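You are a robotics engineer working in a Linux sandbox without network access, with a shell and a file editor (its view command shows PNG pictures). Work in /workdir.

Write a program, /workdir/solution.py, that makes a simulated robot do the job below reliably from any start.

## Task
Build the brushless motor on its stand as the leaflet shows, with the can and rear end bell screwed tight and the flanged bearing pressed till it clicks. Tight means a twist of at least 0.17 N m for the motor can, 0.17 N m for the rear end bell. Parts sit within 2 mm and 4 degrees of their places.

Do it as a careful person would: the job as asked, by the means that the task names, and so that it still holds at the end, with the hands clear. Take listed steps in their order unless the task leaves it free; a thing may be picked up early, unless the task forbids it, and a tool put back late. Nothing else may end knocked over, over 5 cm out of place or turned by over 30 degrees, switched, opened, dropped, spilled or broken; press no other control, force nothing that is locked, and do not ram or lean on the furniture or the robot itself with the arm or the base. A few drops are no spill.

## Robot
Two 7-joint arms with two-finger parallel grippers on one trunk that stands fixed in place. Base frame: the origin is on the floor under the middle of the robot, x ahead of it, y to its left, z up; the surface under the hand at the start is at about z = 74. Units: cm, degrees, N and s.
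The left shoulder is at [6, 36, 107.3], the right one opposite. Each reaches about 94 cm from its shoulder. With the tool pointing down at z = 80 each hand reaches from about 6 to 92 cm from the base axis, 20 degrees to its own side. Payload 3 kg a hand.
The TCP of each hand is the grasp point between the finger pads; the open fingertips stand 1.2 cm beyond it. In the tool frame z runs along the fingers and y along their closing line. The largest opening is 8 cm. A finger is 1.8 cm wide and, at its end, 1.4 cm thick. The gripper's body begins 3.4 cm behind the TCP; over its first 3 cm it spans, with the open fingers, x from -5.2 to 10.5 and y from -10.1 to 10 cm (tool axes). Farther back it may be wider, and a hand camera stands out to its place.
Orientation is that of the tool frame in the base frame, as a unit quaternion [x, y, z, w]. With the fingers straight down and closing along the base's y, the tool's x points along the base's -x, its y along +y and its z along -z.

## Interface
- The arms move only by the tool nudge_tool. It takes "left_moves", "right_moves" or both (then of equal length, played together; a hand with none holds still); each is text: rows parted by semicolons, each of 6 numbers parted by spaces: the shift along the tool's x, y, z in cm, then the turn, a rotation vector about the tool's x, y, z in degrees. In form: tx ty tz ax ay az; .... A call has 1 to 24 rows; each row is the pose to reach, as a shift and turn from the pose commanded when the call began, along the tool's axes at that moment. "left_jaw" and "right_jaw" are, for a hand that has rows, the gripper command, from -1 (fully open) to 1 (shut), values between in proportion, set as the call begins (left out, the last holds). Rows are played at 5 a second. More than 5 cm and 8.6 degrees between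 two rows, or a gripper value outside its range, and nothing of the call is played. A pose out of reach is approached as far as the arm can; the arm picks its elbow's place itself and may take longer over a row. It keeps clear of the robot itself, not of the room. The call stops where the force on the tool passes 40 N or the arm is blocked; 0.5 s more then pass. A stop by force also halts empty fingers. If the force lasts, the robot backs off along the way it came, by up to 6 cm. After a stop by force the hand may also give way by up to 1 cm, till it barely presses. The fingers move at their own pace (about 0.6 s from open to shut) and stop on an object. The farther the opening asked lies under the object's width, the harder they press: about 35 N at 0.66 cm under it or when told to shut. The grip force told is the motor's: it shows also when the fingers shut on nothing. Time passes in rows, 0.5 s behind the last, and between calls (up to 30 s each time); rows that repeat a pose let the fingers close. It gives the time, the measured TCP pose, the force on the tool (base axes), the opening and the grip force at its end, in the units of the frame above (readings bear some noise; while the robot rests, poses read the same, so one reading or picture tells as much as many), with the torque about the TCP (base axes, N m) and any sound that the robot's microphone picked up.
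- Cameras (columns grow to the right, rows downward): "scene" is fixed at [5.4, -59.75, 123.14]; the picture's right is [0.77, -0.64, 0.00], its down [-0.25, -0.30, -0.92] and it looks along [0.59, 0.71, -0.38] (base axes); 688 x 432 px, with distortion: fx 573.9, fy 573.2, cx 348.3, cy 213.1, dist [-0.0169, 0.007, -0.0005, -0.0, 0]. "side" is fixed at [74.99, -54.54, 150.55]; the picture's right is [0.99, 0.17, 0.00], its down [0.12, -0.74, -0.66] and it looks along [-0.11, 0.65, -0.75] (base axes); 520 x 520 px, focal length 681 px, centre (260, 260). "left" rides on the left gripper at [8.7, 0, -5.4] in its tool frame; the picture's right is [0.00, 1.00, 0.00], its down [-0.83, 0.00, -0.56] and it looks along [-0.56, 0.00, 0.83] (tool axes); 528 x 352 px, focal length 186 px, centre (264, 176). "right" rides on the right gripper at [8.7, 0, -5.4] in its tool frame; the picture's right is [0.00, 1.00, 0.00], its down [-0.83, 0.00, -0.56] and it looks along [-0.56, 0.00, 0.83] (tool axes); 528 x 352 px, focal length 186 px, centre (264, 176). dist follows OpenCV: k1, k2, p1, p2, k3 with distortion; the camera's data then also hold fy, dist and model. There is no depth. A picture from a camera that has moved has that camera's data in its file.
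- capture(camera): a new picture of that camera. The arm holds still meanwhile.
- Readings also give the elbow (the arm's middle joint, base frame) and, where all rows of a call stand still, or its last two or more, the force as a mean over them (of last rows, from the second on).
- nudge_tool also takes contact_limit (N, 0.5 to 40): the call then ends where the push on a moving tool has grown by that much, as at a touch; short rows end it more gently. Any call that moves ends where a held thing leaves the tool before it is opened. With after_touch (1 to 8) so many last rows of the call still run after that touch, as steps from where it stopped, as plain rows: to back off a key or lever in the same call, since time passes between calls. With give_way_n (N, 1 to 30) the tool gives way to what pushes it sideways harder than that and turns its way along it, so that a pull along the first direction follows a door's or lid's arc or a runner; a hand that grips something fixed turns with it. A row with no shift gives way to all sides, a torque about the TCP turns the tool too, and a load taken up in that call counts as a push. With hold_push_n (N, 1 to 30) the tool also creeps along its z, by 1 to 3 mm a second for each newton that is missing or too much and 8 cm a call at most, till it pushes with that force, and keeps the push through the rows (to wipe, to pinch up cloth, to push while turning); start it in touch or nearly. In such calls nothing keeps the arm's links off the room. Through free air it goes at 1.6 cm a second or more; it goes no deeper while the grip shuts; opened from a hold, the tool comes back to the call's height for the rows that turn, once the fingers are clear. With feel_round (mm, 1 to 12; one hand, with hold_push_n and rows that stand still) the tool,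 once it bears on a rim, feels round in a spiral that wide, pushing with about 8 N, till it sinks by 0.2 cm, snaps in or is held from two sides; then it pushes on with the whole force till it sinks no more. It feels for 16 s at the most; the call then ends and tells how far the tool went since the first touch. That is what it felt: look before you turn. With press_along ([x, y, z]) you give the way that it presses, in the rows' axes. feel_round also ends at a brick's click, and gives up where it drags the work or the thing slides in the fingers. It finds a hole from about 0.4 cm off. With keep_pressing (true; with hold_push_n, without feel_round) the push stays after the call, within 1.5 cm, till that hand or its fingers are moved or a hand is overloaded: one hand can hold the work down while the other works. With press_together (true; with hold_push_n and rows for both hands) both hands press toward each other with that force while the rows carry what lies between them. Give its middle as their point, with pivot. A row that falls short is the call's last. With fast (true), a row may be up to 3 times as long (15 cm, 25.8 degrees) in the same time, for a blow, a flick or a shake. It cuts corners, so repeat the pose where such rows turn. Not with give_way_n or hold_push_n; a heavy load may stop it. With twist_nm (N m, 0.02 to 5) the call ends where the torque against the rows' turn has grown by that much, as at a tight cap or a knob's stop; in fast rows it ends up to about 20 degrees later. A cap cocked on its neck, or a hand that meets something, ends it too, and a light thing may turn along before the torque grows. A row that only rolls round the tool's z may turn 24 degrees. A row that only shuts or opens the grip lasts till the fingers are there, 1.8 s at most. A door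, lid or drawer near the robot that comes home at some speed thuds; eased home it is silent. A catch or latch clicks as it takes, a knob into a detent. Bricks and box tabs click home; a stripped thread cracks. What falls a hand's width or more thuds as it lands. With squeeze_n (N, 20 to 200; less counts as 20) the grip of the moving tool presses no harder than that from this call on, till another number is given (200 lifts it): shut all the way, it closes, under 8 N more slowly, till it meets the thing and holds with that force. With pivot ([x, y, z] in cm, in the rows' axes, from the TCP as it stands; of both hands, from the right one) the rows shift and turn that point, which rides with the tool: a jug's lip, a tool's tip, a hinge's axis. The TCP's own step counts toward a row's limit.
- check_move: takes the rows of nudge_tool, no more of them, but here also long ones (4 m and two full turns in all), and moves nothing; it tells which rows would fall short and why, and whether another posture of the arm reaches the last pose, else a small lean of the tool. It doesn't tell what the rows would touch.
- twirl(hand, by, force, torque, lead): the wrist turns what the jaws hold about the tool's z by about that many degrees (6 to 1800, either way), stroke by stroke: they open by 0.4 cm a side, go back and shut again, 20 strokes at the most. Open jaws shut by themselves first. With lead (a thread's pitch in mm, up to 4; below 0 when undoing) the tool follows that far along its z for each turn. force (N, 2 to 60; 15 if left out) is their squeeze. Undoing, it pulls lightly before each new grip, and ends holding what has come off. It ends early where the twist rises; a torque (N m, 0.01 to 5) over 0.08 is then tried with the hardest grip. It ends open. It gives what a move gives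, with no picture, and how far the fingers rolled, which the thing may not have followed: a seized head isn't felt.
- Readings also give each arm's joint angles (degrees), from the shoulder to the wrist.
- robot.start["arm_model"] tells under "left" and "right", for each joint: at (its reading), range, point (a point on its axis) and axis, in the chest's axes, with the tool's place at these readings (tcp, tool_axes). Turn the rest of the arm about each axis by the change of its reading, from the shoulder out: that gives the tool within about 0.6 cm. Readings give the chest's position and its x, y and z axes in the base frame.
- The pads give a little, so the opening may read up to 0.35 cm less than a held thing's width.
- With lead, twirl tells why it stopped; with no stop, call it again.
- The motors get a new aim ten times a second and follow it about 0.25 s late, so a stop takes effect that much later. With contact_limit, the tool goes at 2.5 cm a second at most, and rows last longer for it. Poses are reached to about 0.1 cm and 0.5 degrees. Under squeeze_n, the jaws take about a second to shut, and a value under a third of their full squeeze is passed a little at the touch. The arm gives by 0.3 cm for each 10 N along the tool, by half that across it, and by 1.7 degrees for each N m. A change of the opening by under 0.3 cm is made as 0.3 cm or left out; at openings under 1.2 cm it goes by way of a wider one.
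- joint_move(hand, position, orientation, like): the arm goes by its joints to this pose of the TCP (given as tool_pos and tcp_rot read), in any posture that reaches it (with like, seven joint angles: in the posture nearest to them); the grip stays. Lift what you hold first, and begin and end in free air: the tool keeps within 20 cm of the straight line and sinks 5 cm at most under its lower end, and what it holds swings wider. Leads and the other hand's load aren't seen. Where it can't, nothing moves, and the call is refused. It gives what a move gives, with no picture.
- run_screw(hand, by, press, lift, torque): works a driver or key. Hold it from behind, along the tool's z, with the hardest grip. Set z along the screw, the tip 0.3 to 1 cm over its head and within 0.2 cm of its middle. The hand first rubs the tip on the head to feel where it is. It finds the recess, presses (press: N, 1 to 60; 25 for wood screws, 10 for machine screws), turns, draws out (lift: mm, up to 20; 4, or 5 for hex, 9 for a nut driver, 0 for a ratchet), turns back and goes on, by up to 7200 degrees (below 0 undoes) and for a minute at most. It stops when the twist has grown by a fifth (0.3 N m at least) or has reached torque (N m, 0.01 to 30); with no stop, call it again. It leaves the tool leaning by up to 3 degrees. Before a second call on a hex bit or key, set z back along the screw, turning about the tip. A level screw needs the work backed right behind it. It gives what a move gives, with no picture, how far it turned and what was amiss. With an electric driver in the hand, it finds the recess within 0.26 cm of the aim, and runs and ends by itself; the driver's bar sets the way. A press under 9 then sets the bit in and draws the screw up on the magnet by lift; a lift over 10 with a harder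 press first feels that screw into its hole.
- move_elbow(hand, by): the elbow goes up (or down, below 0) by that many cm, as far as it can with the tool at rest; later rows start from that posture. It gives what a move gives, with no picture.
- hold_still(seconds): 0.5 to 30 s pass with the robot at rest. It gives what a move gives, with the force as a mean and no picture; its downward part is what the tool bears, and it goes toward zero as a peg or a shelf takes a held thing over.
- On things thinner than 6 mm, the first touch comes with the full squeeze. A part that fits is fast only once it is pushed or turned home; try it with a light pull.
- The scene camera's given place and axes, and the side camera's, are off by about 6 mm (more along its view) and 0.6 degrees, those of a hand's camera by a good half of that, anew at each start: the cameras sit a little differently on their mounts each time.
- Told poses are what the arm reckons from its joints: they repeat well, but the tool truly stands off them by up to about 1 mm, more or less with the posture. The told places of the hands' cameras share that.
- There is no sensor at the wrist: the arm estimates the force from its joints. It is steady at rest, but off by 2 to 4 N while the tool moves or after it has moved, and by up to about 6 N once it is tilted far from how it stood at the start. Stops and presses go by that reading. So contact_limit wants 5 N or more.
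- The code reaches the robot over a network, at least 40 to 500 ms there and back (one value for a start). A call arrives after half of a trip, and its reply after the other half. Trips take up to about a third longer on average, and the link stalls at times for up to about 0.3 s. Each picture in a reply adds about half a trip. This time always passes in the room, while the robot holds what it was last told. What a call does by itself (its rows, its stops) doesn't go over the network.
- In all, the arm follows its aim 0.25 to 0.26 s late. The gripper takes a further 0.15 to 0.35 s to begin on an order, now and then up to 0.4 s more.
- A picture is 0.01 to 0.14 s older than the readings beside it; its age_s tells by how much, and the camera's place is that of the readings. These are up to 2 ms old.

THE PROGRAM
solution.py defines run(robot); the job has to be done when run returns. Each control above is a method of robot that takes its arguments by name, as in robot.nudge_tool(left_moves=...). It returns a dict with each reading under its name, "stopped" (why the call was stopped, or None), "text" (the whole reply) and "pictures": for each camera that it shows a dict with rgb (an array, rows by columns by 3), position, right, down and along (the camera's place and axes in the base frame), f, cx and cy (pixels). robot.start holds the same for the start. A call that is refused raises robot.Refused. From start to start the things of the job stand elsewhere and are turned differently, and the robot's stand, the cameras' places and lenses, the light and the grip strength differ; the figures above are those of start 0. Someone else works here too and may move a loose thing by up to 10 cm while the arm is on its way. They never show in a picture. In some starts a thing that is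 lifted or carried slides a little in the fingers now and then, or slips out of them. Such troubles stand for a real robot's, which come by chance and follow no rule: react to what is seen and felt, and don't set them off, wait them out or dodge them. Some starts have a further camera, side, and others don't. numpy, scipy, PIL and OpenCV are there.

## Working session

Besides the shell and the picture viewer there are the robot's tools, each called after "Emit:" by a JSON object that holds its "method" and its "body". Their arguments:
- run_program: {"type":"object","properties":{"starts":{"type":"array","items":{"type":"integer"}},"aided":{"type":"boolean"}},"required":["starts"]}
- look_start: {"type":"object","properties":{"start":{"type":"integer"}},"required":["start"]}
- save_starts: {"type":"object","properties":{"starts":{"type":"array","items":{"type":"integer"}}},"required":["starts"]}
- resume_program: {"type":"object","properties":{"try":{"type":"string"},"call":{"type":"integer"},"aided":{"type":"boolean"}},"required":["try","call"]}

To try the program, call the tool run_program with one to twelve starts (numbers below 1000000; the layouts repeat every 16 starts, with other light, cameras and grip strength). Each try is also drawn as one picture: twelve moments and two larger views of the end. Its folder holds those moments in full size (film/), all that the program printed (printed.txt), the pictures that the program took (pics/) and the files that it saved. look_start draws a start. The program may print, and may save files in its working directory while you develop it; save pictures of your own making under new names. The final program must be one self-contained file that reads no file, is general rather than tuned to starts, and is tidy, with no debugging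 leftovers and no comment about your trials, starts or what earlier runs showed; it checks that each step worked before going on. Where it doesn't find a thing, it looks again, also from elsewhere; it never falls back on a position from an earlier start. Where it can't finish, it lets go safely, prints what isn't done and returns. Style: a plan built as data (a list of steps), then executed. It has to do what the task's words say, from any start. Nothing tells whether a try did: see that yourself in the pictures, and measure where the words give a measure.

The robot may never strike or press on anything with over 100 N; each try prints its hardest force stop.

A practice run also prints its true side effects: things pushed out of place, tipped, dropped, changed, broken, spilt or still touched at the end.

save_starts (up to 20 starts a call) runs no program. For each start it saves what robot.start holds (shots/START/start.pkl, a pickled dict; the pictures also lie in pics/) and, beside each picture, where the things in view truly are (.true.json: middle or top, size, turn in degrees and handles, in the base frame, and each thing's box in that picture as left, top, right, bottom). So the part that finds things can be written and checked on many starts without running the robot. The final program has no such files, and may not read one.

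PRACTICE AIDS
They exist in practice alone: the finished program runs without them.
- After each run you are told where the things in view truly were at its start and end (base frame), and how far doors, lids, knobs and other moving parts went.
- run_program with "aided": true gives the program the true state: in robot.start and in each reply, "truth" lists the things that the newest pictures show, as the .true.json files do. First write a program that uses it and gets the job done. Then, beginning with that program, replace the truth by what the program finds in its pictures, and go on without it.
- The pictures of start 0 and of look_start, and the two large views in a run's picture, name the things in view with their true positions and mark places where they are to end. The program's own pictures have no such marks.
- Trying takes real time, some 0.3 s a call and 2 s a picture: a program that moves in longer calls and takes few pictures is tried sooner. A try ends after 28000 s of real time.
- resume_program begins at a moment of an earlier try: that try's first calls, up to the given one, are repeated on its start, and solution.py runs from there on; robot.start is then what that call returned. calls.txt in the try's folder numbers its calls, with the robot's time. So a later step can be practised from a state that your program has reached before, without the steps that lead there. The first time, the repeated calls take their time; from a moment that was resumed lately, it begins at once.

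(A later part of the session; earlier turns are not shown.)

View /workdir/v/side0.png

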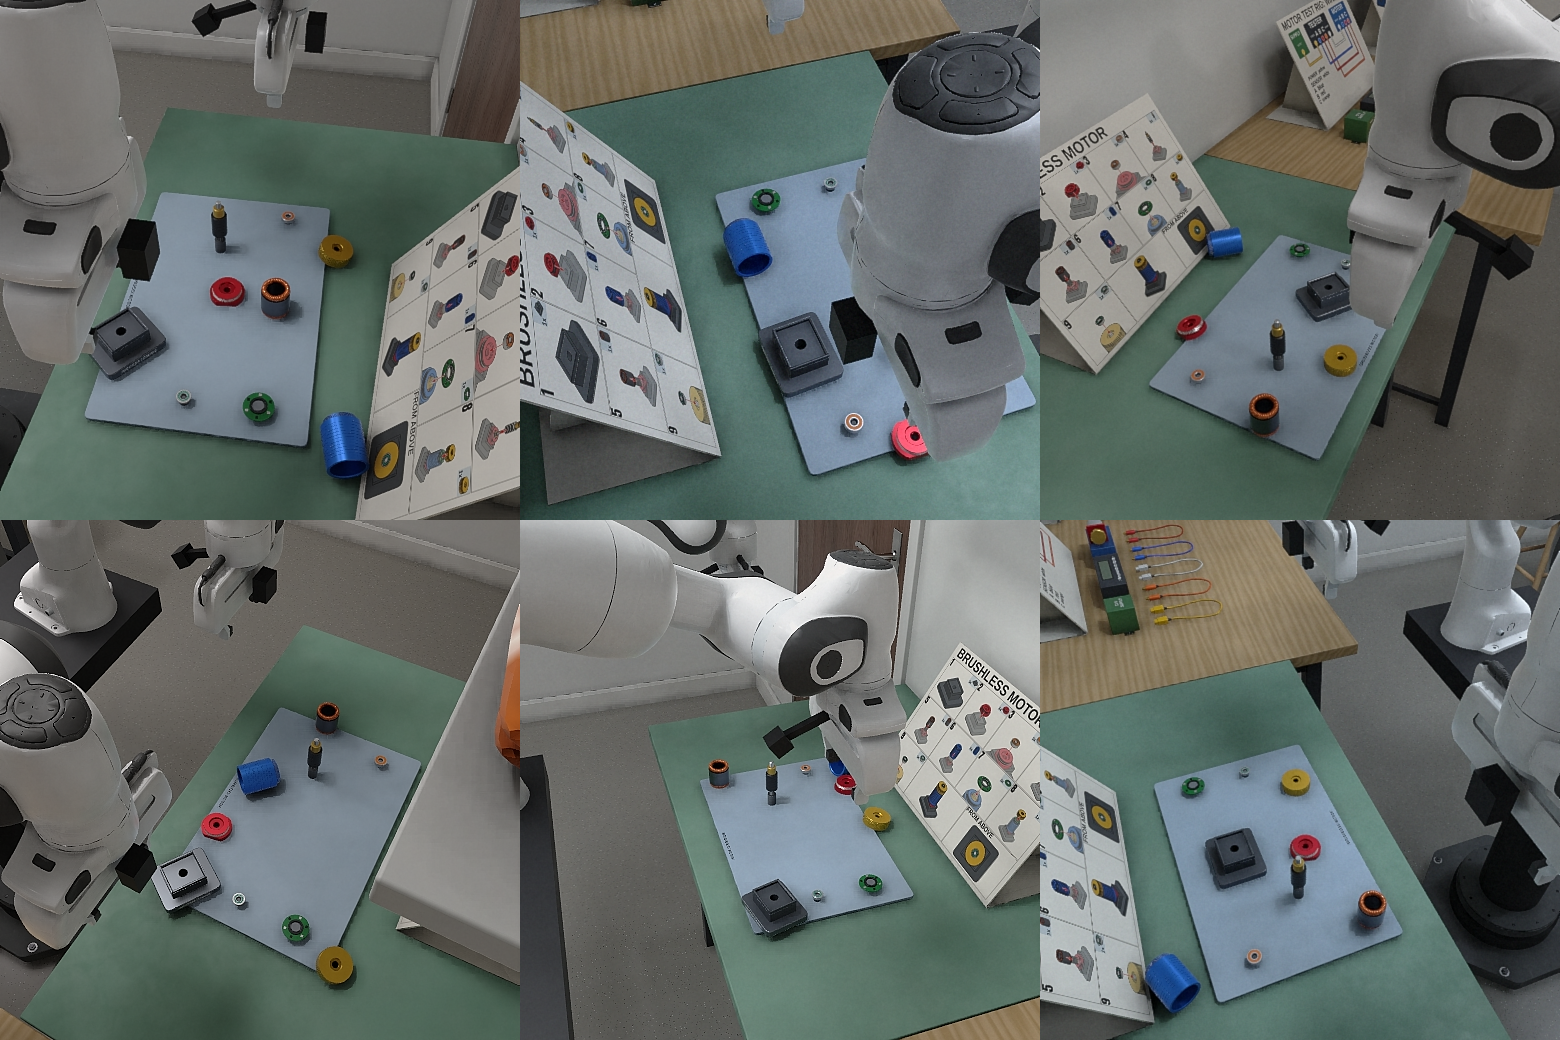

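View /workdir/v/scene0.png

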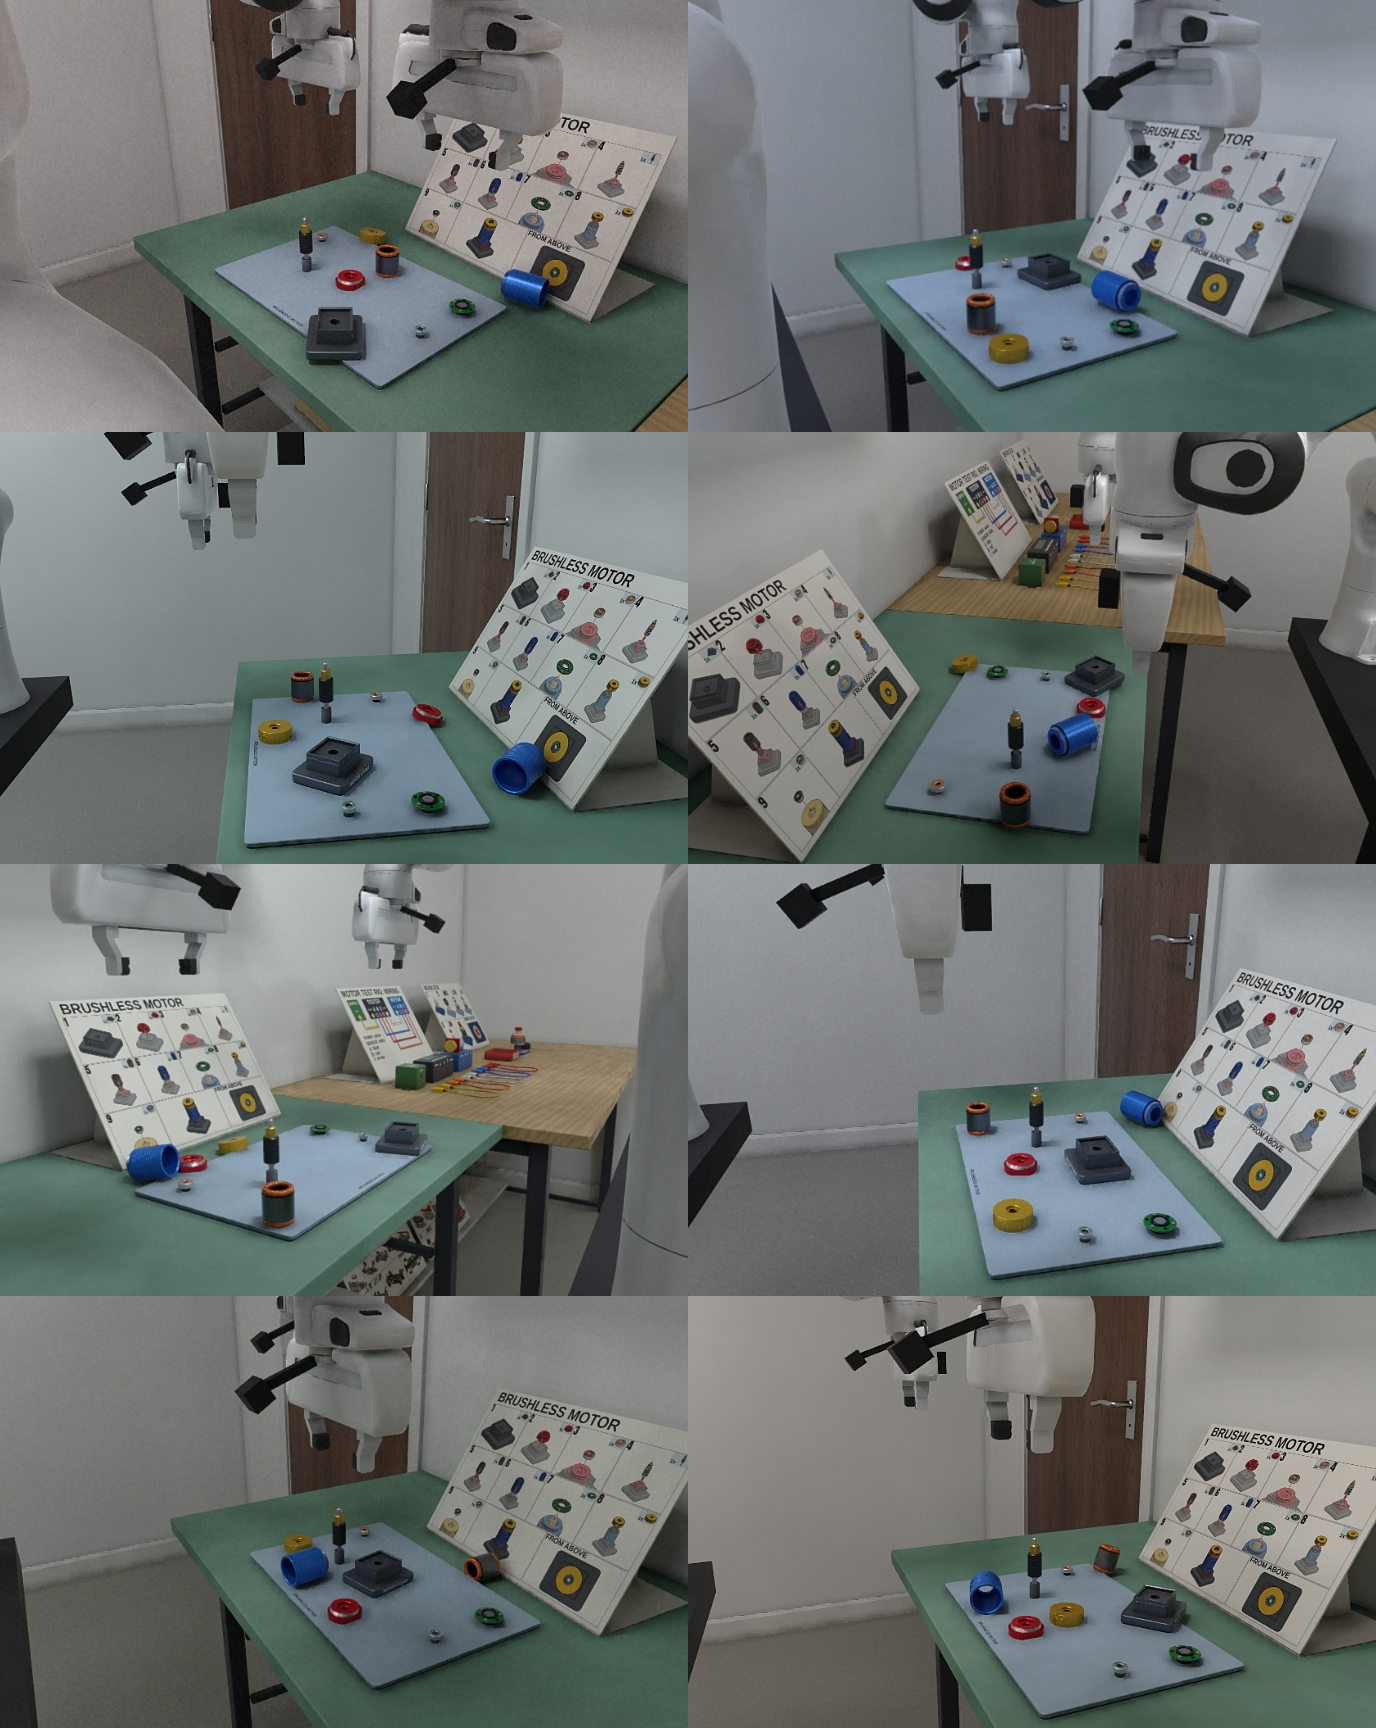

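View /workdir/v/scene1.png

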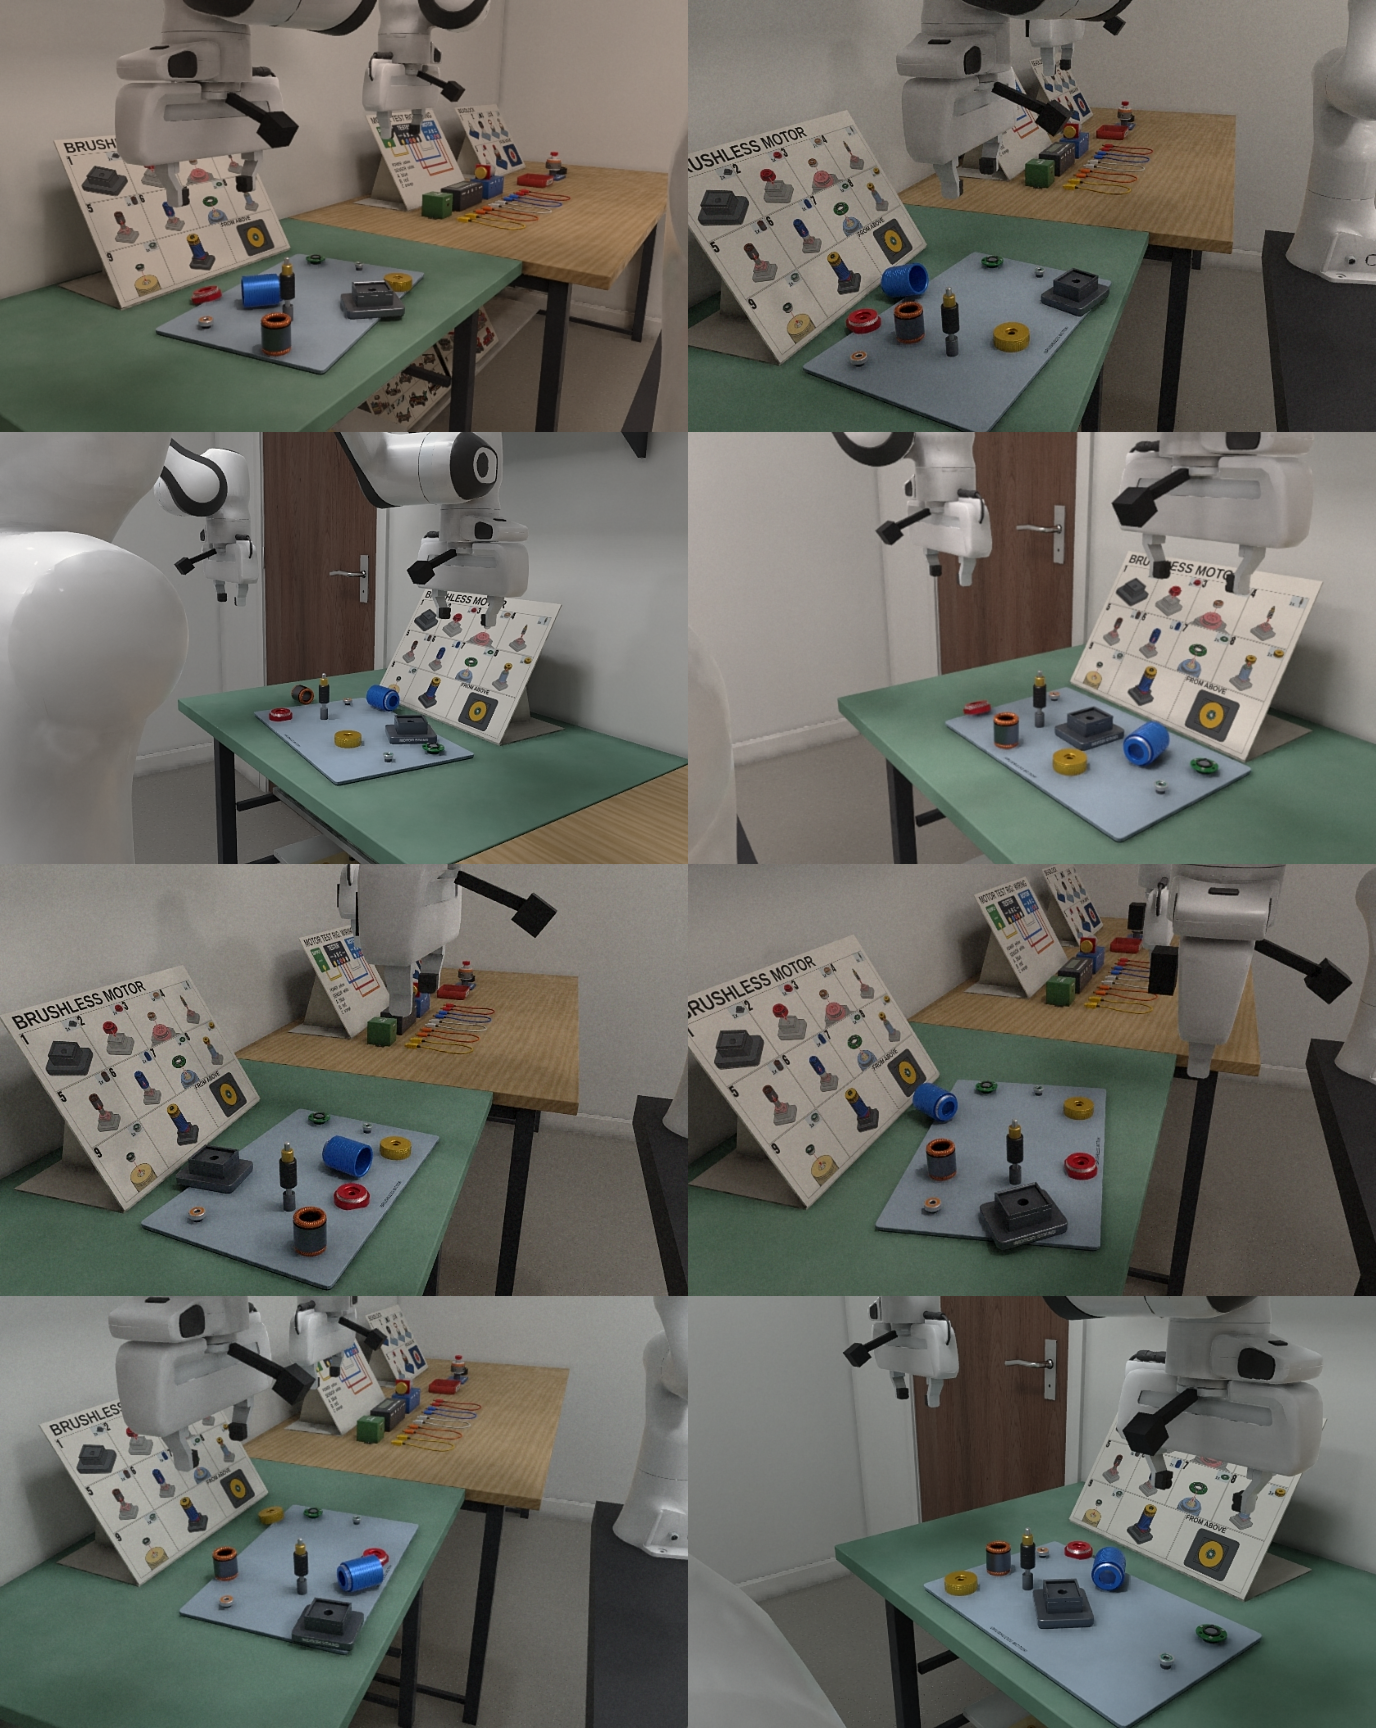

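```bash
mkdir -p /workdir/dev && cd /workdir && cat > dev/lib0.py <<'EOF'
import numpy as np, cv2, pickle, time
from scipy.spatial.transform import Rotation as Rot

DOWN = np.array([[-1.,0,0],[0,1,0],[0,0,-1]])
def Rz(a): return Rot.from_euler('z',a,degrees=True).as_matrix()
def Ry(a): return Rot.from_euler('y',a,degrees=True).as_matrix()
def Rx(a): return Rot.from_euler('x',a,degrees=True).as_matrix()

class Arm:
    def __init__(s, robot, name):
        s.r=robot; s.n=name; s.take(robot.start); s.sync()
    def take(s, rep):
        s.rep=rep
        s.p=np.array(rep[s.n+'_tool_pos'],float); s.R=Rot.from_quat(rep[s.n+'_tcp_rot']).as_matrix()
        s.f=np.array(rep[s.n+'_ft_force']); s.m=np.array(rep[s.n+'_moment']); s.w=rep[s.n+'_gripper_width']
    def sync(s): s.cp=s.p.copy(); s.cR=s.R.copy()
    def rows(s, poses):
        out=[]
        for p,R in poses:
            t=s.cR.T@(p-s.cp); a=Rot.from_matrix(s.cR.T@R).as_rotvec(degrees=True)
            out.append(' '.join('%.4f'%v for v in (*t,*a)))
        return '; '.join(out)
    def call(s, poses, jaw=None, **kw):
        kw[s.n+'_moves']=s.rows(poses)
        if jaw is not None: kw[s.n+'_jaw']=jaw
        rep=s.r.nudge_tool(**kw); s.take(rep)
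        if rep['stopped']: s.sync(); print('stopped',rep['stopped'])
        else: s.cp,s.cR=np.array(poses[-1][0],float),poses[-1][1]
        return rep
    def go(s,p,R=None,step=4.0,turn=8.0,**kw):
        p=np.array(p,float); R=s.cR if R is None else R
        p0,R0=s.cp,s.cR
        rv=Rot.from_matrix(R0.T@R).as_rotvec()
        n=max(1,int(np.ceil(max(np.linalg.norm(p-p0)/step,np.degrees(np.linalg.norm(rv))/turn))))
        poses=[(p0+(p-p0)*i/n,R0@Rot.from_rotvec(rv*i/n).as_matrix()) for i in range(1,n+1)]
        for i in range(0,n,20):
            rep=s.call(poses[i:i+20],**kw)
            if rep['stopped']: break
        return rep
CAM=np.array([8.7,0,-5.4])
def truth(rep): return {t['name']:t for t in rep.get('truth',[])}
EOF
cat > dev/e1.py <<'EOF'
def run(robot):
    L=Arm(robot,'left'); R=Arm(robot,'right')
    print(type(robot.start.get('truth')), robot.start.get('truth'))
    rep=L.go([50,35,105]); print(rep['text']); print(list(rep.keys()), list(rep['pictures'].keys()))
    c=np.array([88.6,-6,87.3]); yaw=-4
    up=Rz(yaw)@np.array([0.5,0,0.866]); n=Rz(yaw)@np.array([-0.866,0,0.5]); side=Rz(yaw)@np.array([0,1,0])
    Rt=Rz(yaw)@Ry(-26)@DOWN
    for u,vv in ((9,14),(9,4),(9,-5),(9,-14),(0,-14),(0,-5),(0,4),(0,14),(-7,14),(-7,2),(-7,-8)):
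        cp=c+up*u+side*vv+n*16
        R.go(cp-Rt@CAM,Rt)
        rep=robot.capture(camera='right')
        print(u,vv,R.p,R.cp)
    print(rep['text'])
EOF
cat dev/lib0.py dev/e1.py > solution.py
```

```text
(no output)
```

Emit:
{"method": "run_program", "body": {"starts": [0], "aided": true}}

```text
start 0: the program ran to its end; ended at 21 s after 23 calls; force stops 0; side effects: none; picture: runs/002_start0/film.png
truly, at the start (base frame, cm): motor stand middle [48.2, -5.6, 76.7], turned 50.0 degrees; front end bell middle [60.2, 5.3, 75.6], turned 7.0 degrees; large bearing middle [66.7, 21.6, 75.7], turned -88.0 degrees; rotor middle [57.5, 13.8, 79.8], turned -88.0 degrees; stator middle [67.4, 3.9, 77.2], turned -51.0 degrees; sensor board middle [67.7, -12.4, 75.9], turned -88.0 degrees; motor can middle [78.6, -16.0, 76.5], turned 14.0 degrees; rear end bell middle [74.8, 16.0, 75.4], turned 122.0 degrees; flanged bearing middle [58.2, -12.6, 75.7], turned -88.0 degrees; blue parts board middle [59.7, 4.4, 75.6], turned -88.0 degrees; motor leaflet middle [91.6, -6.0, 87.3], turned -94.0 degrees
truly, at the end (base frame, cm): motor stand middle [48.2, -5.6, 76.7], turned 50.0 degrees; front end bell middle [60.2, 5.3, 75.6], turned 7.0 degrees; large bearing middle [66.7, 21.6, 75.7], turned -88.0 degrees; rotor middle [57.5, 13.8, 79.8], turned -88.0 degrees; stator middle [67.4, 3.9, 77.2], turned -51.0 degrees; sensor board middle [67.7, -12.4, 75.9], turned -88.0 degrees; motor can middle [78.6, -16.0, 76.5], turned 14.0 degrees; rear end bell middle [74.8, 16.0, 75.4], turned 122.0 degrees; flanged bearing middle [58.2, -12.6, 75.7], turned -88.0 degrees; motor leaflet middle [91.6, -6.0, 87.3], turned -94.0 degrees; blue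 parts board middle [59.7, 4.4, 75.6], turned -88.0 degrees
73.8, 79.2]}, {'name': 'rear end bell', 'centre': [74.8, 16.0, 75.4], 'size': [5.0, 5.0, 1.8], 'yaw': 122.0, 'tilt': 12, 'foot_top_z': [73.8, 77.0]}, {'name': 'flanged bearing', 'centre': [58.2, -12.6, 75.7], 'size': [1.9, 1.9, 0.7], 'yaw': -88.0, 'tilt': 0, 'foot_top_z': [75.4, 76.1]}, {'name': 'blue parts board', 'centre': [59.7, 4.4, 75.6], 'size': [42.0, 28.0, 3.2], 'yaw': -88.0, 'tilt': 0, 'foot_top_z': [74.0, 77.2]}, {'name': 'motor leaflet', 'centre': [91.6, -6.0, 87.3], 'size': [42.0, 19.3, 26.5], 'yaw': -94.0, 'tilt': 0, 'foot_top_z': [74.0, 100.5]}]
time: 1.8
left_tool_pos: [50.02, 35.0, 105.0]
left_tcp_rot: [0.0, 1.0, -0.001, 0.002]
left_ft_force: [-0.4, -3.2, -4.0]
left_moment: [0.45, -0.24, 0.05]
left_gripper_width: 8.0
left_grip_force: 0.0
left_joint angles: [2.7, -17.2, -1.4, 140.6, -0.3, 56.4, 1.5]
left_elbow: [4.51, 36.31, 139.88]
right_tool_pos: [55.22, -20.35, 105.09]
right_tcp_rot: [0.0, 1.0, 0.0, 0.0]
right_ft_force: [0.6, 0.8, 0.6]
right_moment: [-0.28, 0.13, 0.12]
right_gripper_width: 8.0
right_grip_force: 0.0
right_joint angles: [12.6, -4.1, 5.0, 126.5, 0.4, 57.7, 17.3]
right_elbow: [11.6, -33.99, 139.4]
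left joints allow a turn about the tool's z of: [220.0, -120.0]
chest position: [0.02, -0.02, 107.29]
chest axes: [[1.0, 0.0001, -0.0002], [-0.0001, 1.0, 0.0001], [0.0002, -0.0001, 1.0]]
['stopped', 'text', 'time', 'left_tool_pos', 'left_tcp_rot', 'left_ft_force', 'left_moment', 'left_gripper_width', 'left_grip_force', 'left_joint angles', 'left_elbow', 'right_tool_pos', 'right_tcp_rot', 'right_ft_force', 'right_moment', 'right_gripper_width', 'right_grip_force', 'right_joint angles', 'right_elbow', "left joints allow a turn about the tool's z of", 'chest position', 'chest axes', 'truth', 'pictures'] []
9 14 [ 82.67   1.7  102.7 ] [ 90.40527945   7.90794914 102.05434113]
9 4 [ 82.07  -8.3  102.72] [ 89.70771472  -2.06769137 102.05434113]
9 -5 [ 81.68 -17.16 102.73] [ 89.07990645 -11.04576782 102.05434113]
9 -14 [ 81.1  -26.13 102.77] [ 88.45209819 -20.02384427 102.05434113]
0 -14 [ 75.92 -25.94  95.52] [ 83.96305996 -19.70994014  94.26034113]
0 -5 [ 76.45 -17.03  95.4 ] [ 84.59086823 -10.73186369  94.26034113]
0 4 [76.88 -8.06 95.43] [85.21867649 -1.75378723 94.26034113]
0 14 [77.51  1.96 95.4 ] [85.91624123  8.22185327 94.26034113]
-7 14 [73.38  2.23 89.62] [82.42476705  8.46600093 88.19834113]
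-7 2 [72.71 -9.61 89.7 ] [81.58768937 -3.50476768 88.19834113]
-7 -8 [ 72.19 -19.64  89.76] [ 80.89012463 -13.48040818  88.19834113]
taken
```

```bash
cd /workdir; ls -R runs | head -70; cat runs/002_start0/calls.txt | cut -c1-400
```

```text
runs:
002_start0

runs/002_start0:
calls.txt
film
film.png
pics
printed.txt
solution.py

runs/002_start0/film:
00_0s.png
01_0s.png
02_6s.png
03_6s.png
04_6s.png
05_12s.png
06_12s.png
07_17s.png
08_17s.png
09_17s.png
10_21s.png
11_21s.png

runs/002_start0/pics:
000_left.json
000_left.png
000_right.json
000_right.png
000_scene.json
000_scene.png
000_side.json
000_side.png
003_right.json
003_right.png
006_right.json
006_right.png
008_right.json
008_right.png
010_right.json
010_right.png
012_right.json
012_right.png
015_right.json
015_right.png
017_right.json
017_right.png
019_right.json
019_right.png
022_right.json
022_right.png
024_right.json
024_right.png
026_right.json
026_right.png
1 1.8 s nudge_tool
2 4.7 s nudge_tool
3 4.7 s capture
4 6.3 s nudge_tool
5 6.4 s capture
6 7.6 s nudge_tool
7 7.6 s capture
8 8.8 s nudge_tool
9 8.9 s capture
10 10.3 s nudge_tool
11 10.3 s capture
12 11.5 s nudge_tool
13 11.6 s capture
14 12.8 s nudge_tool
15 12.8 s capture
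16 14.8 s nudge_tool
17 14.9 s capture
18 16.6 s nudge_tool
19 16.7 s capture
20 18.6 s nudge_tool
21 18.7 s capture
22 20.7 s nudge_tool
23 20.7 s capture
```

View /workdir/runs/002_start0/film.png

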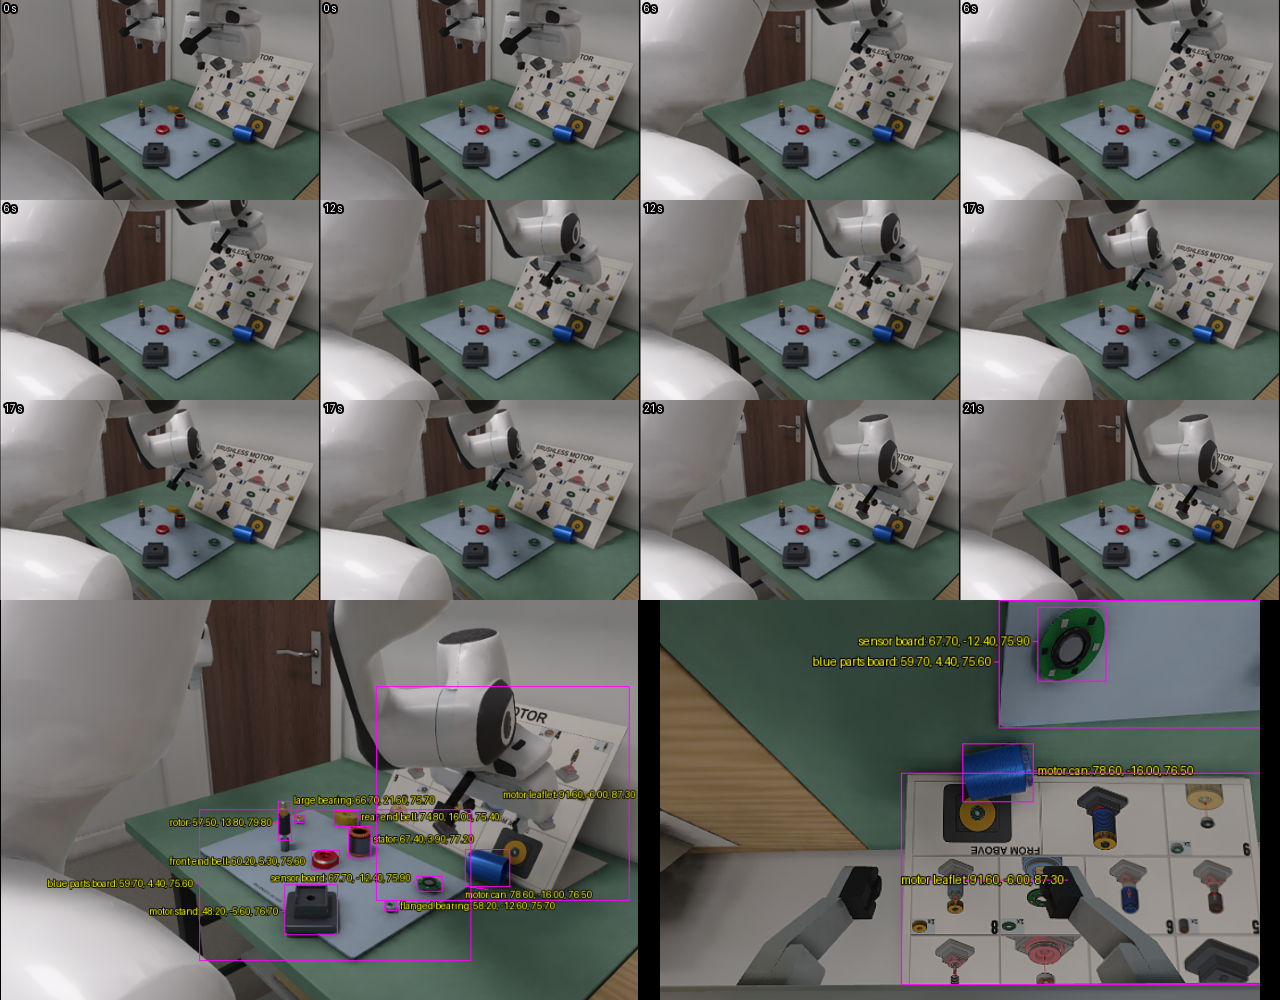

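```bash
cd /workdir; cat > dev/mont.py <<'EOF'
import sys
from PIL import Image, ImageDraw
# usage: mont.py out cols scale rot files...
out,cols,scale,rot=sys.argv[1],int(sys.argv[2]),float(sys.argv[3]),int(sys.argv[4])
ims=[]
for f in sys.argv[5:]:
    box=None
    if ':' in f:
        f,b=f.split(':'); box=tuple(map(int,b.split(',')))
    im=Image.open(f).convert('RGB')
    if box: im=im.crop(box)
    im=im.rotate(rot,expand=True); im=im.resize((int(im.width*scale),int(im.height*scale)),Image.LANCZOS)
    ImageDraw.Draw(im).text((3,3),f.split('/')[-1],fill=(255,255,0)); ims.append(im)
w=max(i.width for i in ims); h=max(i.height for i in ims)
M=Image.new('RGB',(w*cols,h*((len(ims)+cols-1)//cols)))
for k,i in enumerate(ims): M.paste(i,(w*(k%cols),h*(k//cols)))
M.save(out)
EOF
P=runs/002_start0/pics; python3 dev/mont.py v/a.png 2 1.6 180 $P/003_right.png $P/008_right.png $P/015_right.png $P/019_right.png; head -c 3000 runs/002_start0/printed.txt | tail -c 1200
```

```text
[55.22, -20.35, 105.09]
right_tcp_rot: [0.0, 1.0, 0.0, 0.0]
right_ft_force: [0.6, 0.8, 0.6]
right_moment: [-0.28, 0.13, 0.12]
right_gripper_width: 8.0
right_grip_force: 0.0
right_joint angles: [12.6, -4.1, 5.0, 126.5, 0.4, 57.7, 17.3]
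right_elbow: [11.6, -33.99, 139.4]
left joints allow a turn about the tool's z of: [220.0, -120.0]
chest position: [0.02, -0.02, 107.29]
chest axes: [[1.0, 0.0001, -0.0002], [-0.0001, 1.0, 0.0001], [0.0002, -0.0001, 1.0]]
['stopped', 'text', 'time', 'left_tool_pos', 'left_tcp_rot', 'left_ft_force', 'left_moment', 'left_gripper_width', 'left_grip_force', 'left_joint angles', 'left_elbow', 'right_tool_pos', 'right_tcp_rot', 'right_ft_force', 'right_moment', 'right_gripper_width', 'right_grip_force', 'right_joint angles', 'right_elbow', "left joints allow a turn about the tool's z of", 'chest position', 'chest axes', 'truth', 'pictures'] []
9 14 [ 82.67   1.7  102.7 ] [ 90.40527945   7.90794914 102.05434113]
9 4 [ 82.07  -8.3  102.72] [ 89.70771472  -2.06769137 102.05434113]
9 -5 [ 81.68 -17.16 102.73] [ 89.07990645 -11.04576782 102.05434113]
9 -14 [ 81.1  -26.13 102.77] [ 88.45209819 -20.02384427 102.05434113]
0 -14 [ 75.92 -25.94  95.52] [ 83.96305996 
```

View /workdir/v/a.png

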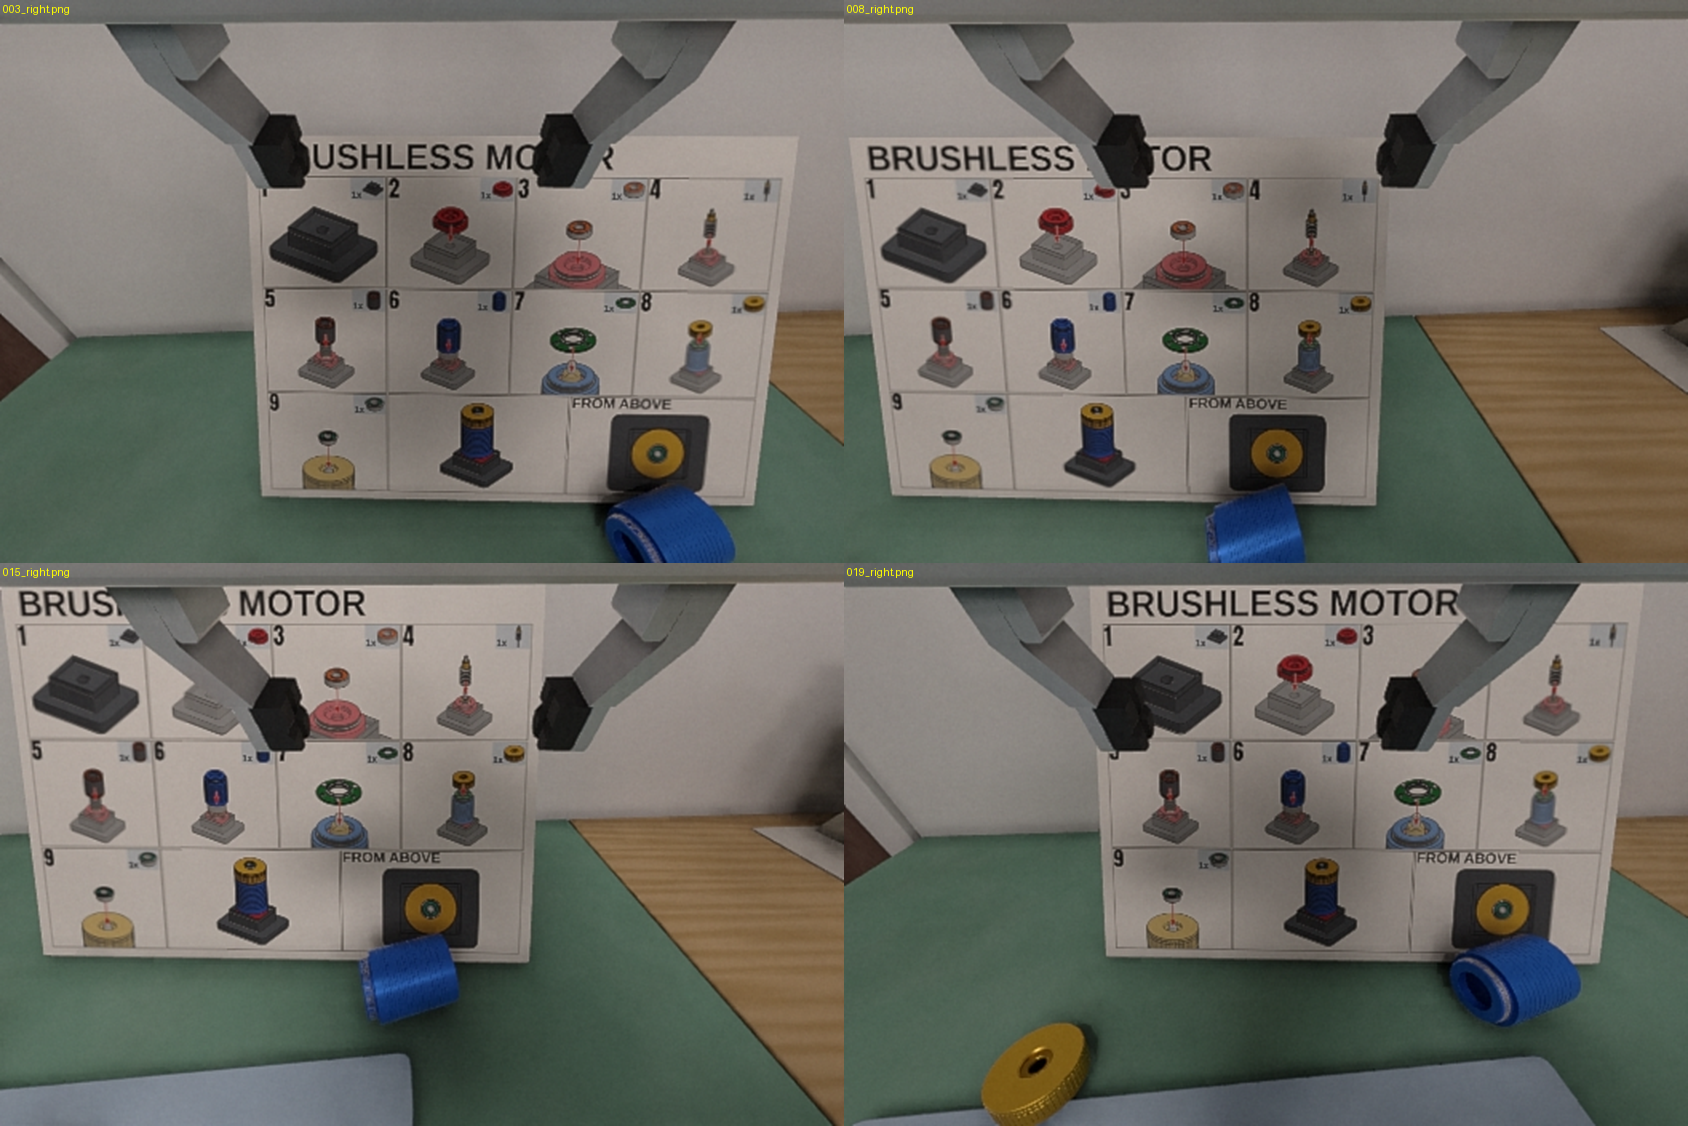

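```bash
cd /workdir && python3 - <<'EOF'
s=open('dev/lib0.py').read()
s=s.replace("""        else: s.cp,s.cR=np.array(poses[-1][0],float),poses[-1][1]
""","""        else:
            s.cp,s.cR=np.array(poses[-1][0],float),poses[-1][1]
            if np.linalg.norm(s.cp-s.p)>1.0:
                print('SHORT',s.cp,s.p,extra(rep)); s.sync()
        if extra(rep): print('   >',extra(rep))
""")
s+='''
KNOWN=('time:','left_','right_','chest ','left joints allow','right joints allow')
def extra(rep): return ' | '.join(l for l in rep['text'].split('\\n') if not l.startswith(KNOWN))
def lookat(A,target,dist,yaw=0,pitch=0,save=None):
    Rt=Rz(yaw)@Ry(-pitch)@DOWN
    along=Rt@np.array([-0.5634,0,0.8262])
    A.go(np.array(target)-along*dist-Rt@CAM,Rt)
    return snap(A.r,A.n,save)
def snap(robot,cam,name=None):
    rep=robot.capture(camera=cam); pic=rep['pictures'][cam]
    if name:
        cv2.imwrite(name+'.png',pic['rgb'][:,:,::-1]); pickle.dump(rep,open(name+'.pkl','wb'))
    return rep
'''
open('dev/lib0.py','w').write(s)
EOF
cat > dev/e2.py <<'EOF'
def run(robot):
    L=Arm(robot,'left'); R=Arm(robot,'right')
    T=truth(robot.start)
    L.go([45,40,105])
    c=np.array([76.5,-11.4,87.3]); yaw=-1
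    up=Rz(yaw)@np.array([0.5,0,0.866]); n=Rz(yaw)@np.array([-0.866,0,0.5]); side=Rz(yaw)@np.array([0,1,0])
    Rt=Rz(yaw)@Ry(-26)@DOWN
    k=0
    for u,vv in ((9,9),(9,-9),(1,-9),(1,9),(-5,12),(-5,-8)):
        cp=c+up*u+side*vv+n*14
        R.go(cp-Rt@CAM,Rt); snap(robot,'right','leaf%d'%k); k+=1
    R.go([55,-15,100],DOWN)
    for name in ('motor stand','front end bell','large bearing','rotor','stator','motor can','sensor board','rear end bell','flanged bearing'):
        t=T[name]; top=t['foot_top_z'][1]; c=np.array(t['centre'])
        R.go([R.cp[0],R.cp[1],92])
        for j,(yaw,dx,dz) in enumerate(((0,8.0,2.5),(0,0,2.5),(60,3,2.5))):
            if name in('motor can','motor stand') and j==0: dx=4
            if name in ('large bearing','sensor board') and j==0: dx=7
            z=max(top+dz,79.5)
            if name in ('large bearing','front end bell'): z=83
            Rt=Rz(yaw)@DOWN
            p=c+Rz(yaw)@np.array([dx,0,0]); 
            R.go([R.cp[0],R.cp[1],90]); R.go([p[0],p[1],90],Rt); R.go([p[0],p[1],z],contact_limit=8)
            snap(robot,'right',name.replace(' ','_')+str(j))
EOF
cat dev/lib0.py dev/e2.py > solution.py
```

```text
(no output)
```

Emit:
{"method": "run_program", "body": {"starts": [1], "aided": true}}

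```text
start 1: the program ran to its end; ended at 205 s after 131 calls; force stops 0; side effects: none; picture: runs/003_start1/film.png
truly, at the start (base frame, cm): motor stand middle [58.1, 0.6, 76.7], turned 95.0 degrees; front end bell middle [48.9, 14.2, 75.6], turned 177.0 degrees; large bearing middle [54.9, 10.7, 75.7], turned -89.0 degrees; rotor middle [45.5, 3.1, 79.8], turned -89.0 degrees; stator middle [39.0, -12.6, 77.2], turned 52.0 degrees; sensor board middle [55.5, -23.3, 75.9], turned -89.0 degrees; motor can middle [60.4, -15.4, 77.3], turned -1.0 degrees; rear end bell middle [38.7, -21.2, 75.7], turned -127.0 degrees; flanged bearing middle [46.0, -23.4, 75.7], turned -89.0 degrees; blue parts board middle [47.7, -6.4, 75.6], turned -89.0 degrees; motor leaflet middle [79.5, -11.4, 87.3], turned -91.0 degrees
truly, at the end (base frame, cm): motor stand middle [58.1, 0.6, 76.7], turned 95.0 degrees; front end bell middle [48.9, 14.2, 75.6], turned 177.0 degrees; large bearing middle [54.9, 10.7, 75.7], turned -89.0 degrees; rotor middle [45.5, 3.1, 79.8], turned -89.0 degrees; stator middle [39.0, -12.6, 77.2], turned 52.0 degrees; sensor board middle [55.5, -23.3, 75.9], turned -89.0 degrees; motor can middle [60.6, -15.4, 77.3], turned 3.0 degrees; rear end bell middle [38.7, -21.2, 75.7], turned -127.0 degrees; flanged bearing middle [46.0, -23.4, 75.7], turned -89.0 degrees; blue parts board middle [47.7, -6.4, 75.6], turned -89.0 degrees; motor leaflet middle [79.5, -11.4, 87.3], turned -91.0 degrees
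stopped stopped in row 3 (right hand): the force on the tool changed by as much as was asked; the commanded pose now lies on the row's line, as far along as the tool got
   > stopped in row 3 (right hand): the force on the tool changed by as much as was asked; the commanded pose now lies on the row's line, as far along as the tool got
```

```bash
cd /workdir; P=runs/003_start1; ls $P; cat $P/printed.txt | head; python3 dev/mont.py v/a.png 2 1.8 180 $P/leaf{0,1,2,3,4,5}.png
```

```text
calls.txt
film
film.png
flanged_bearing0.pkl
flanged_bearing0.png
flanged_bearing1.pkl
flanged_bearing1.png
flanged_bearing2.pkl
flanged_bearing2.png
front_end_bell0.pkl
front_end_bell0.png
front_end_bell1.pkl
front_end_bell1.png
front_end_bell2.pkl
front_end_bell2.png
large_bearing0.pkl
large_bearing0.png
large_bearing1.pkl
large_bearing1.png
large_bearing2.pkl
large_bearing2.png
leaf0.pkl
leaf0.png
leaf1.pkl
leaf1.png
leaf2.pkl
leaf2.png
leaf3.pkl
leaf3.png
leaf4.pkl
leaf4.png
leaf5.pkl
leaf5.png
motor_can0.pkl
motor_can0.png
motor_can1.pkl
motor_can1.png
motor_can2.pkl
motor_can2.png
motor_stand0.pkl
motor_stand0.png
motor_stand1.pkl
motor_stand1.png
motor_stand2.pkl
motor_stand2.png
pics
printed.txt
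rear_end_bell0.pkl
rear_end_bell0.png
rear_end_bell1.pkl
rear_end_bell1.png
rear_end_bell2.pkl
rear_end_bell2.png
rotor0.pkl
rotor0.png
rotor1.pkl
rotor1.png
rotor2.pkl
rotor2.png
sensor_board0.pkl
sensor_board0.png
sensor_board1.pkl
sensor_board1.png
sensor_board2.pkl
sensor_board2.png
solution.py
stator0.pkl
stator0.png
stator1.pkl
stator1.png
stator2.pkl
stator2.png
stopped stopped in row 3 (right hand): the force on the tool changed by as much as was asked; the commanded pose now lies on the row's line, as far along as the tool got
   > stopped in row 3 (right hand): the force on the tool changed by as much as was asked; the commanded pose now lies on the row's line, as far along as the tool got
```

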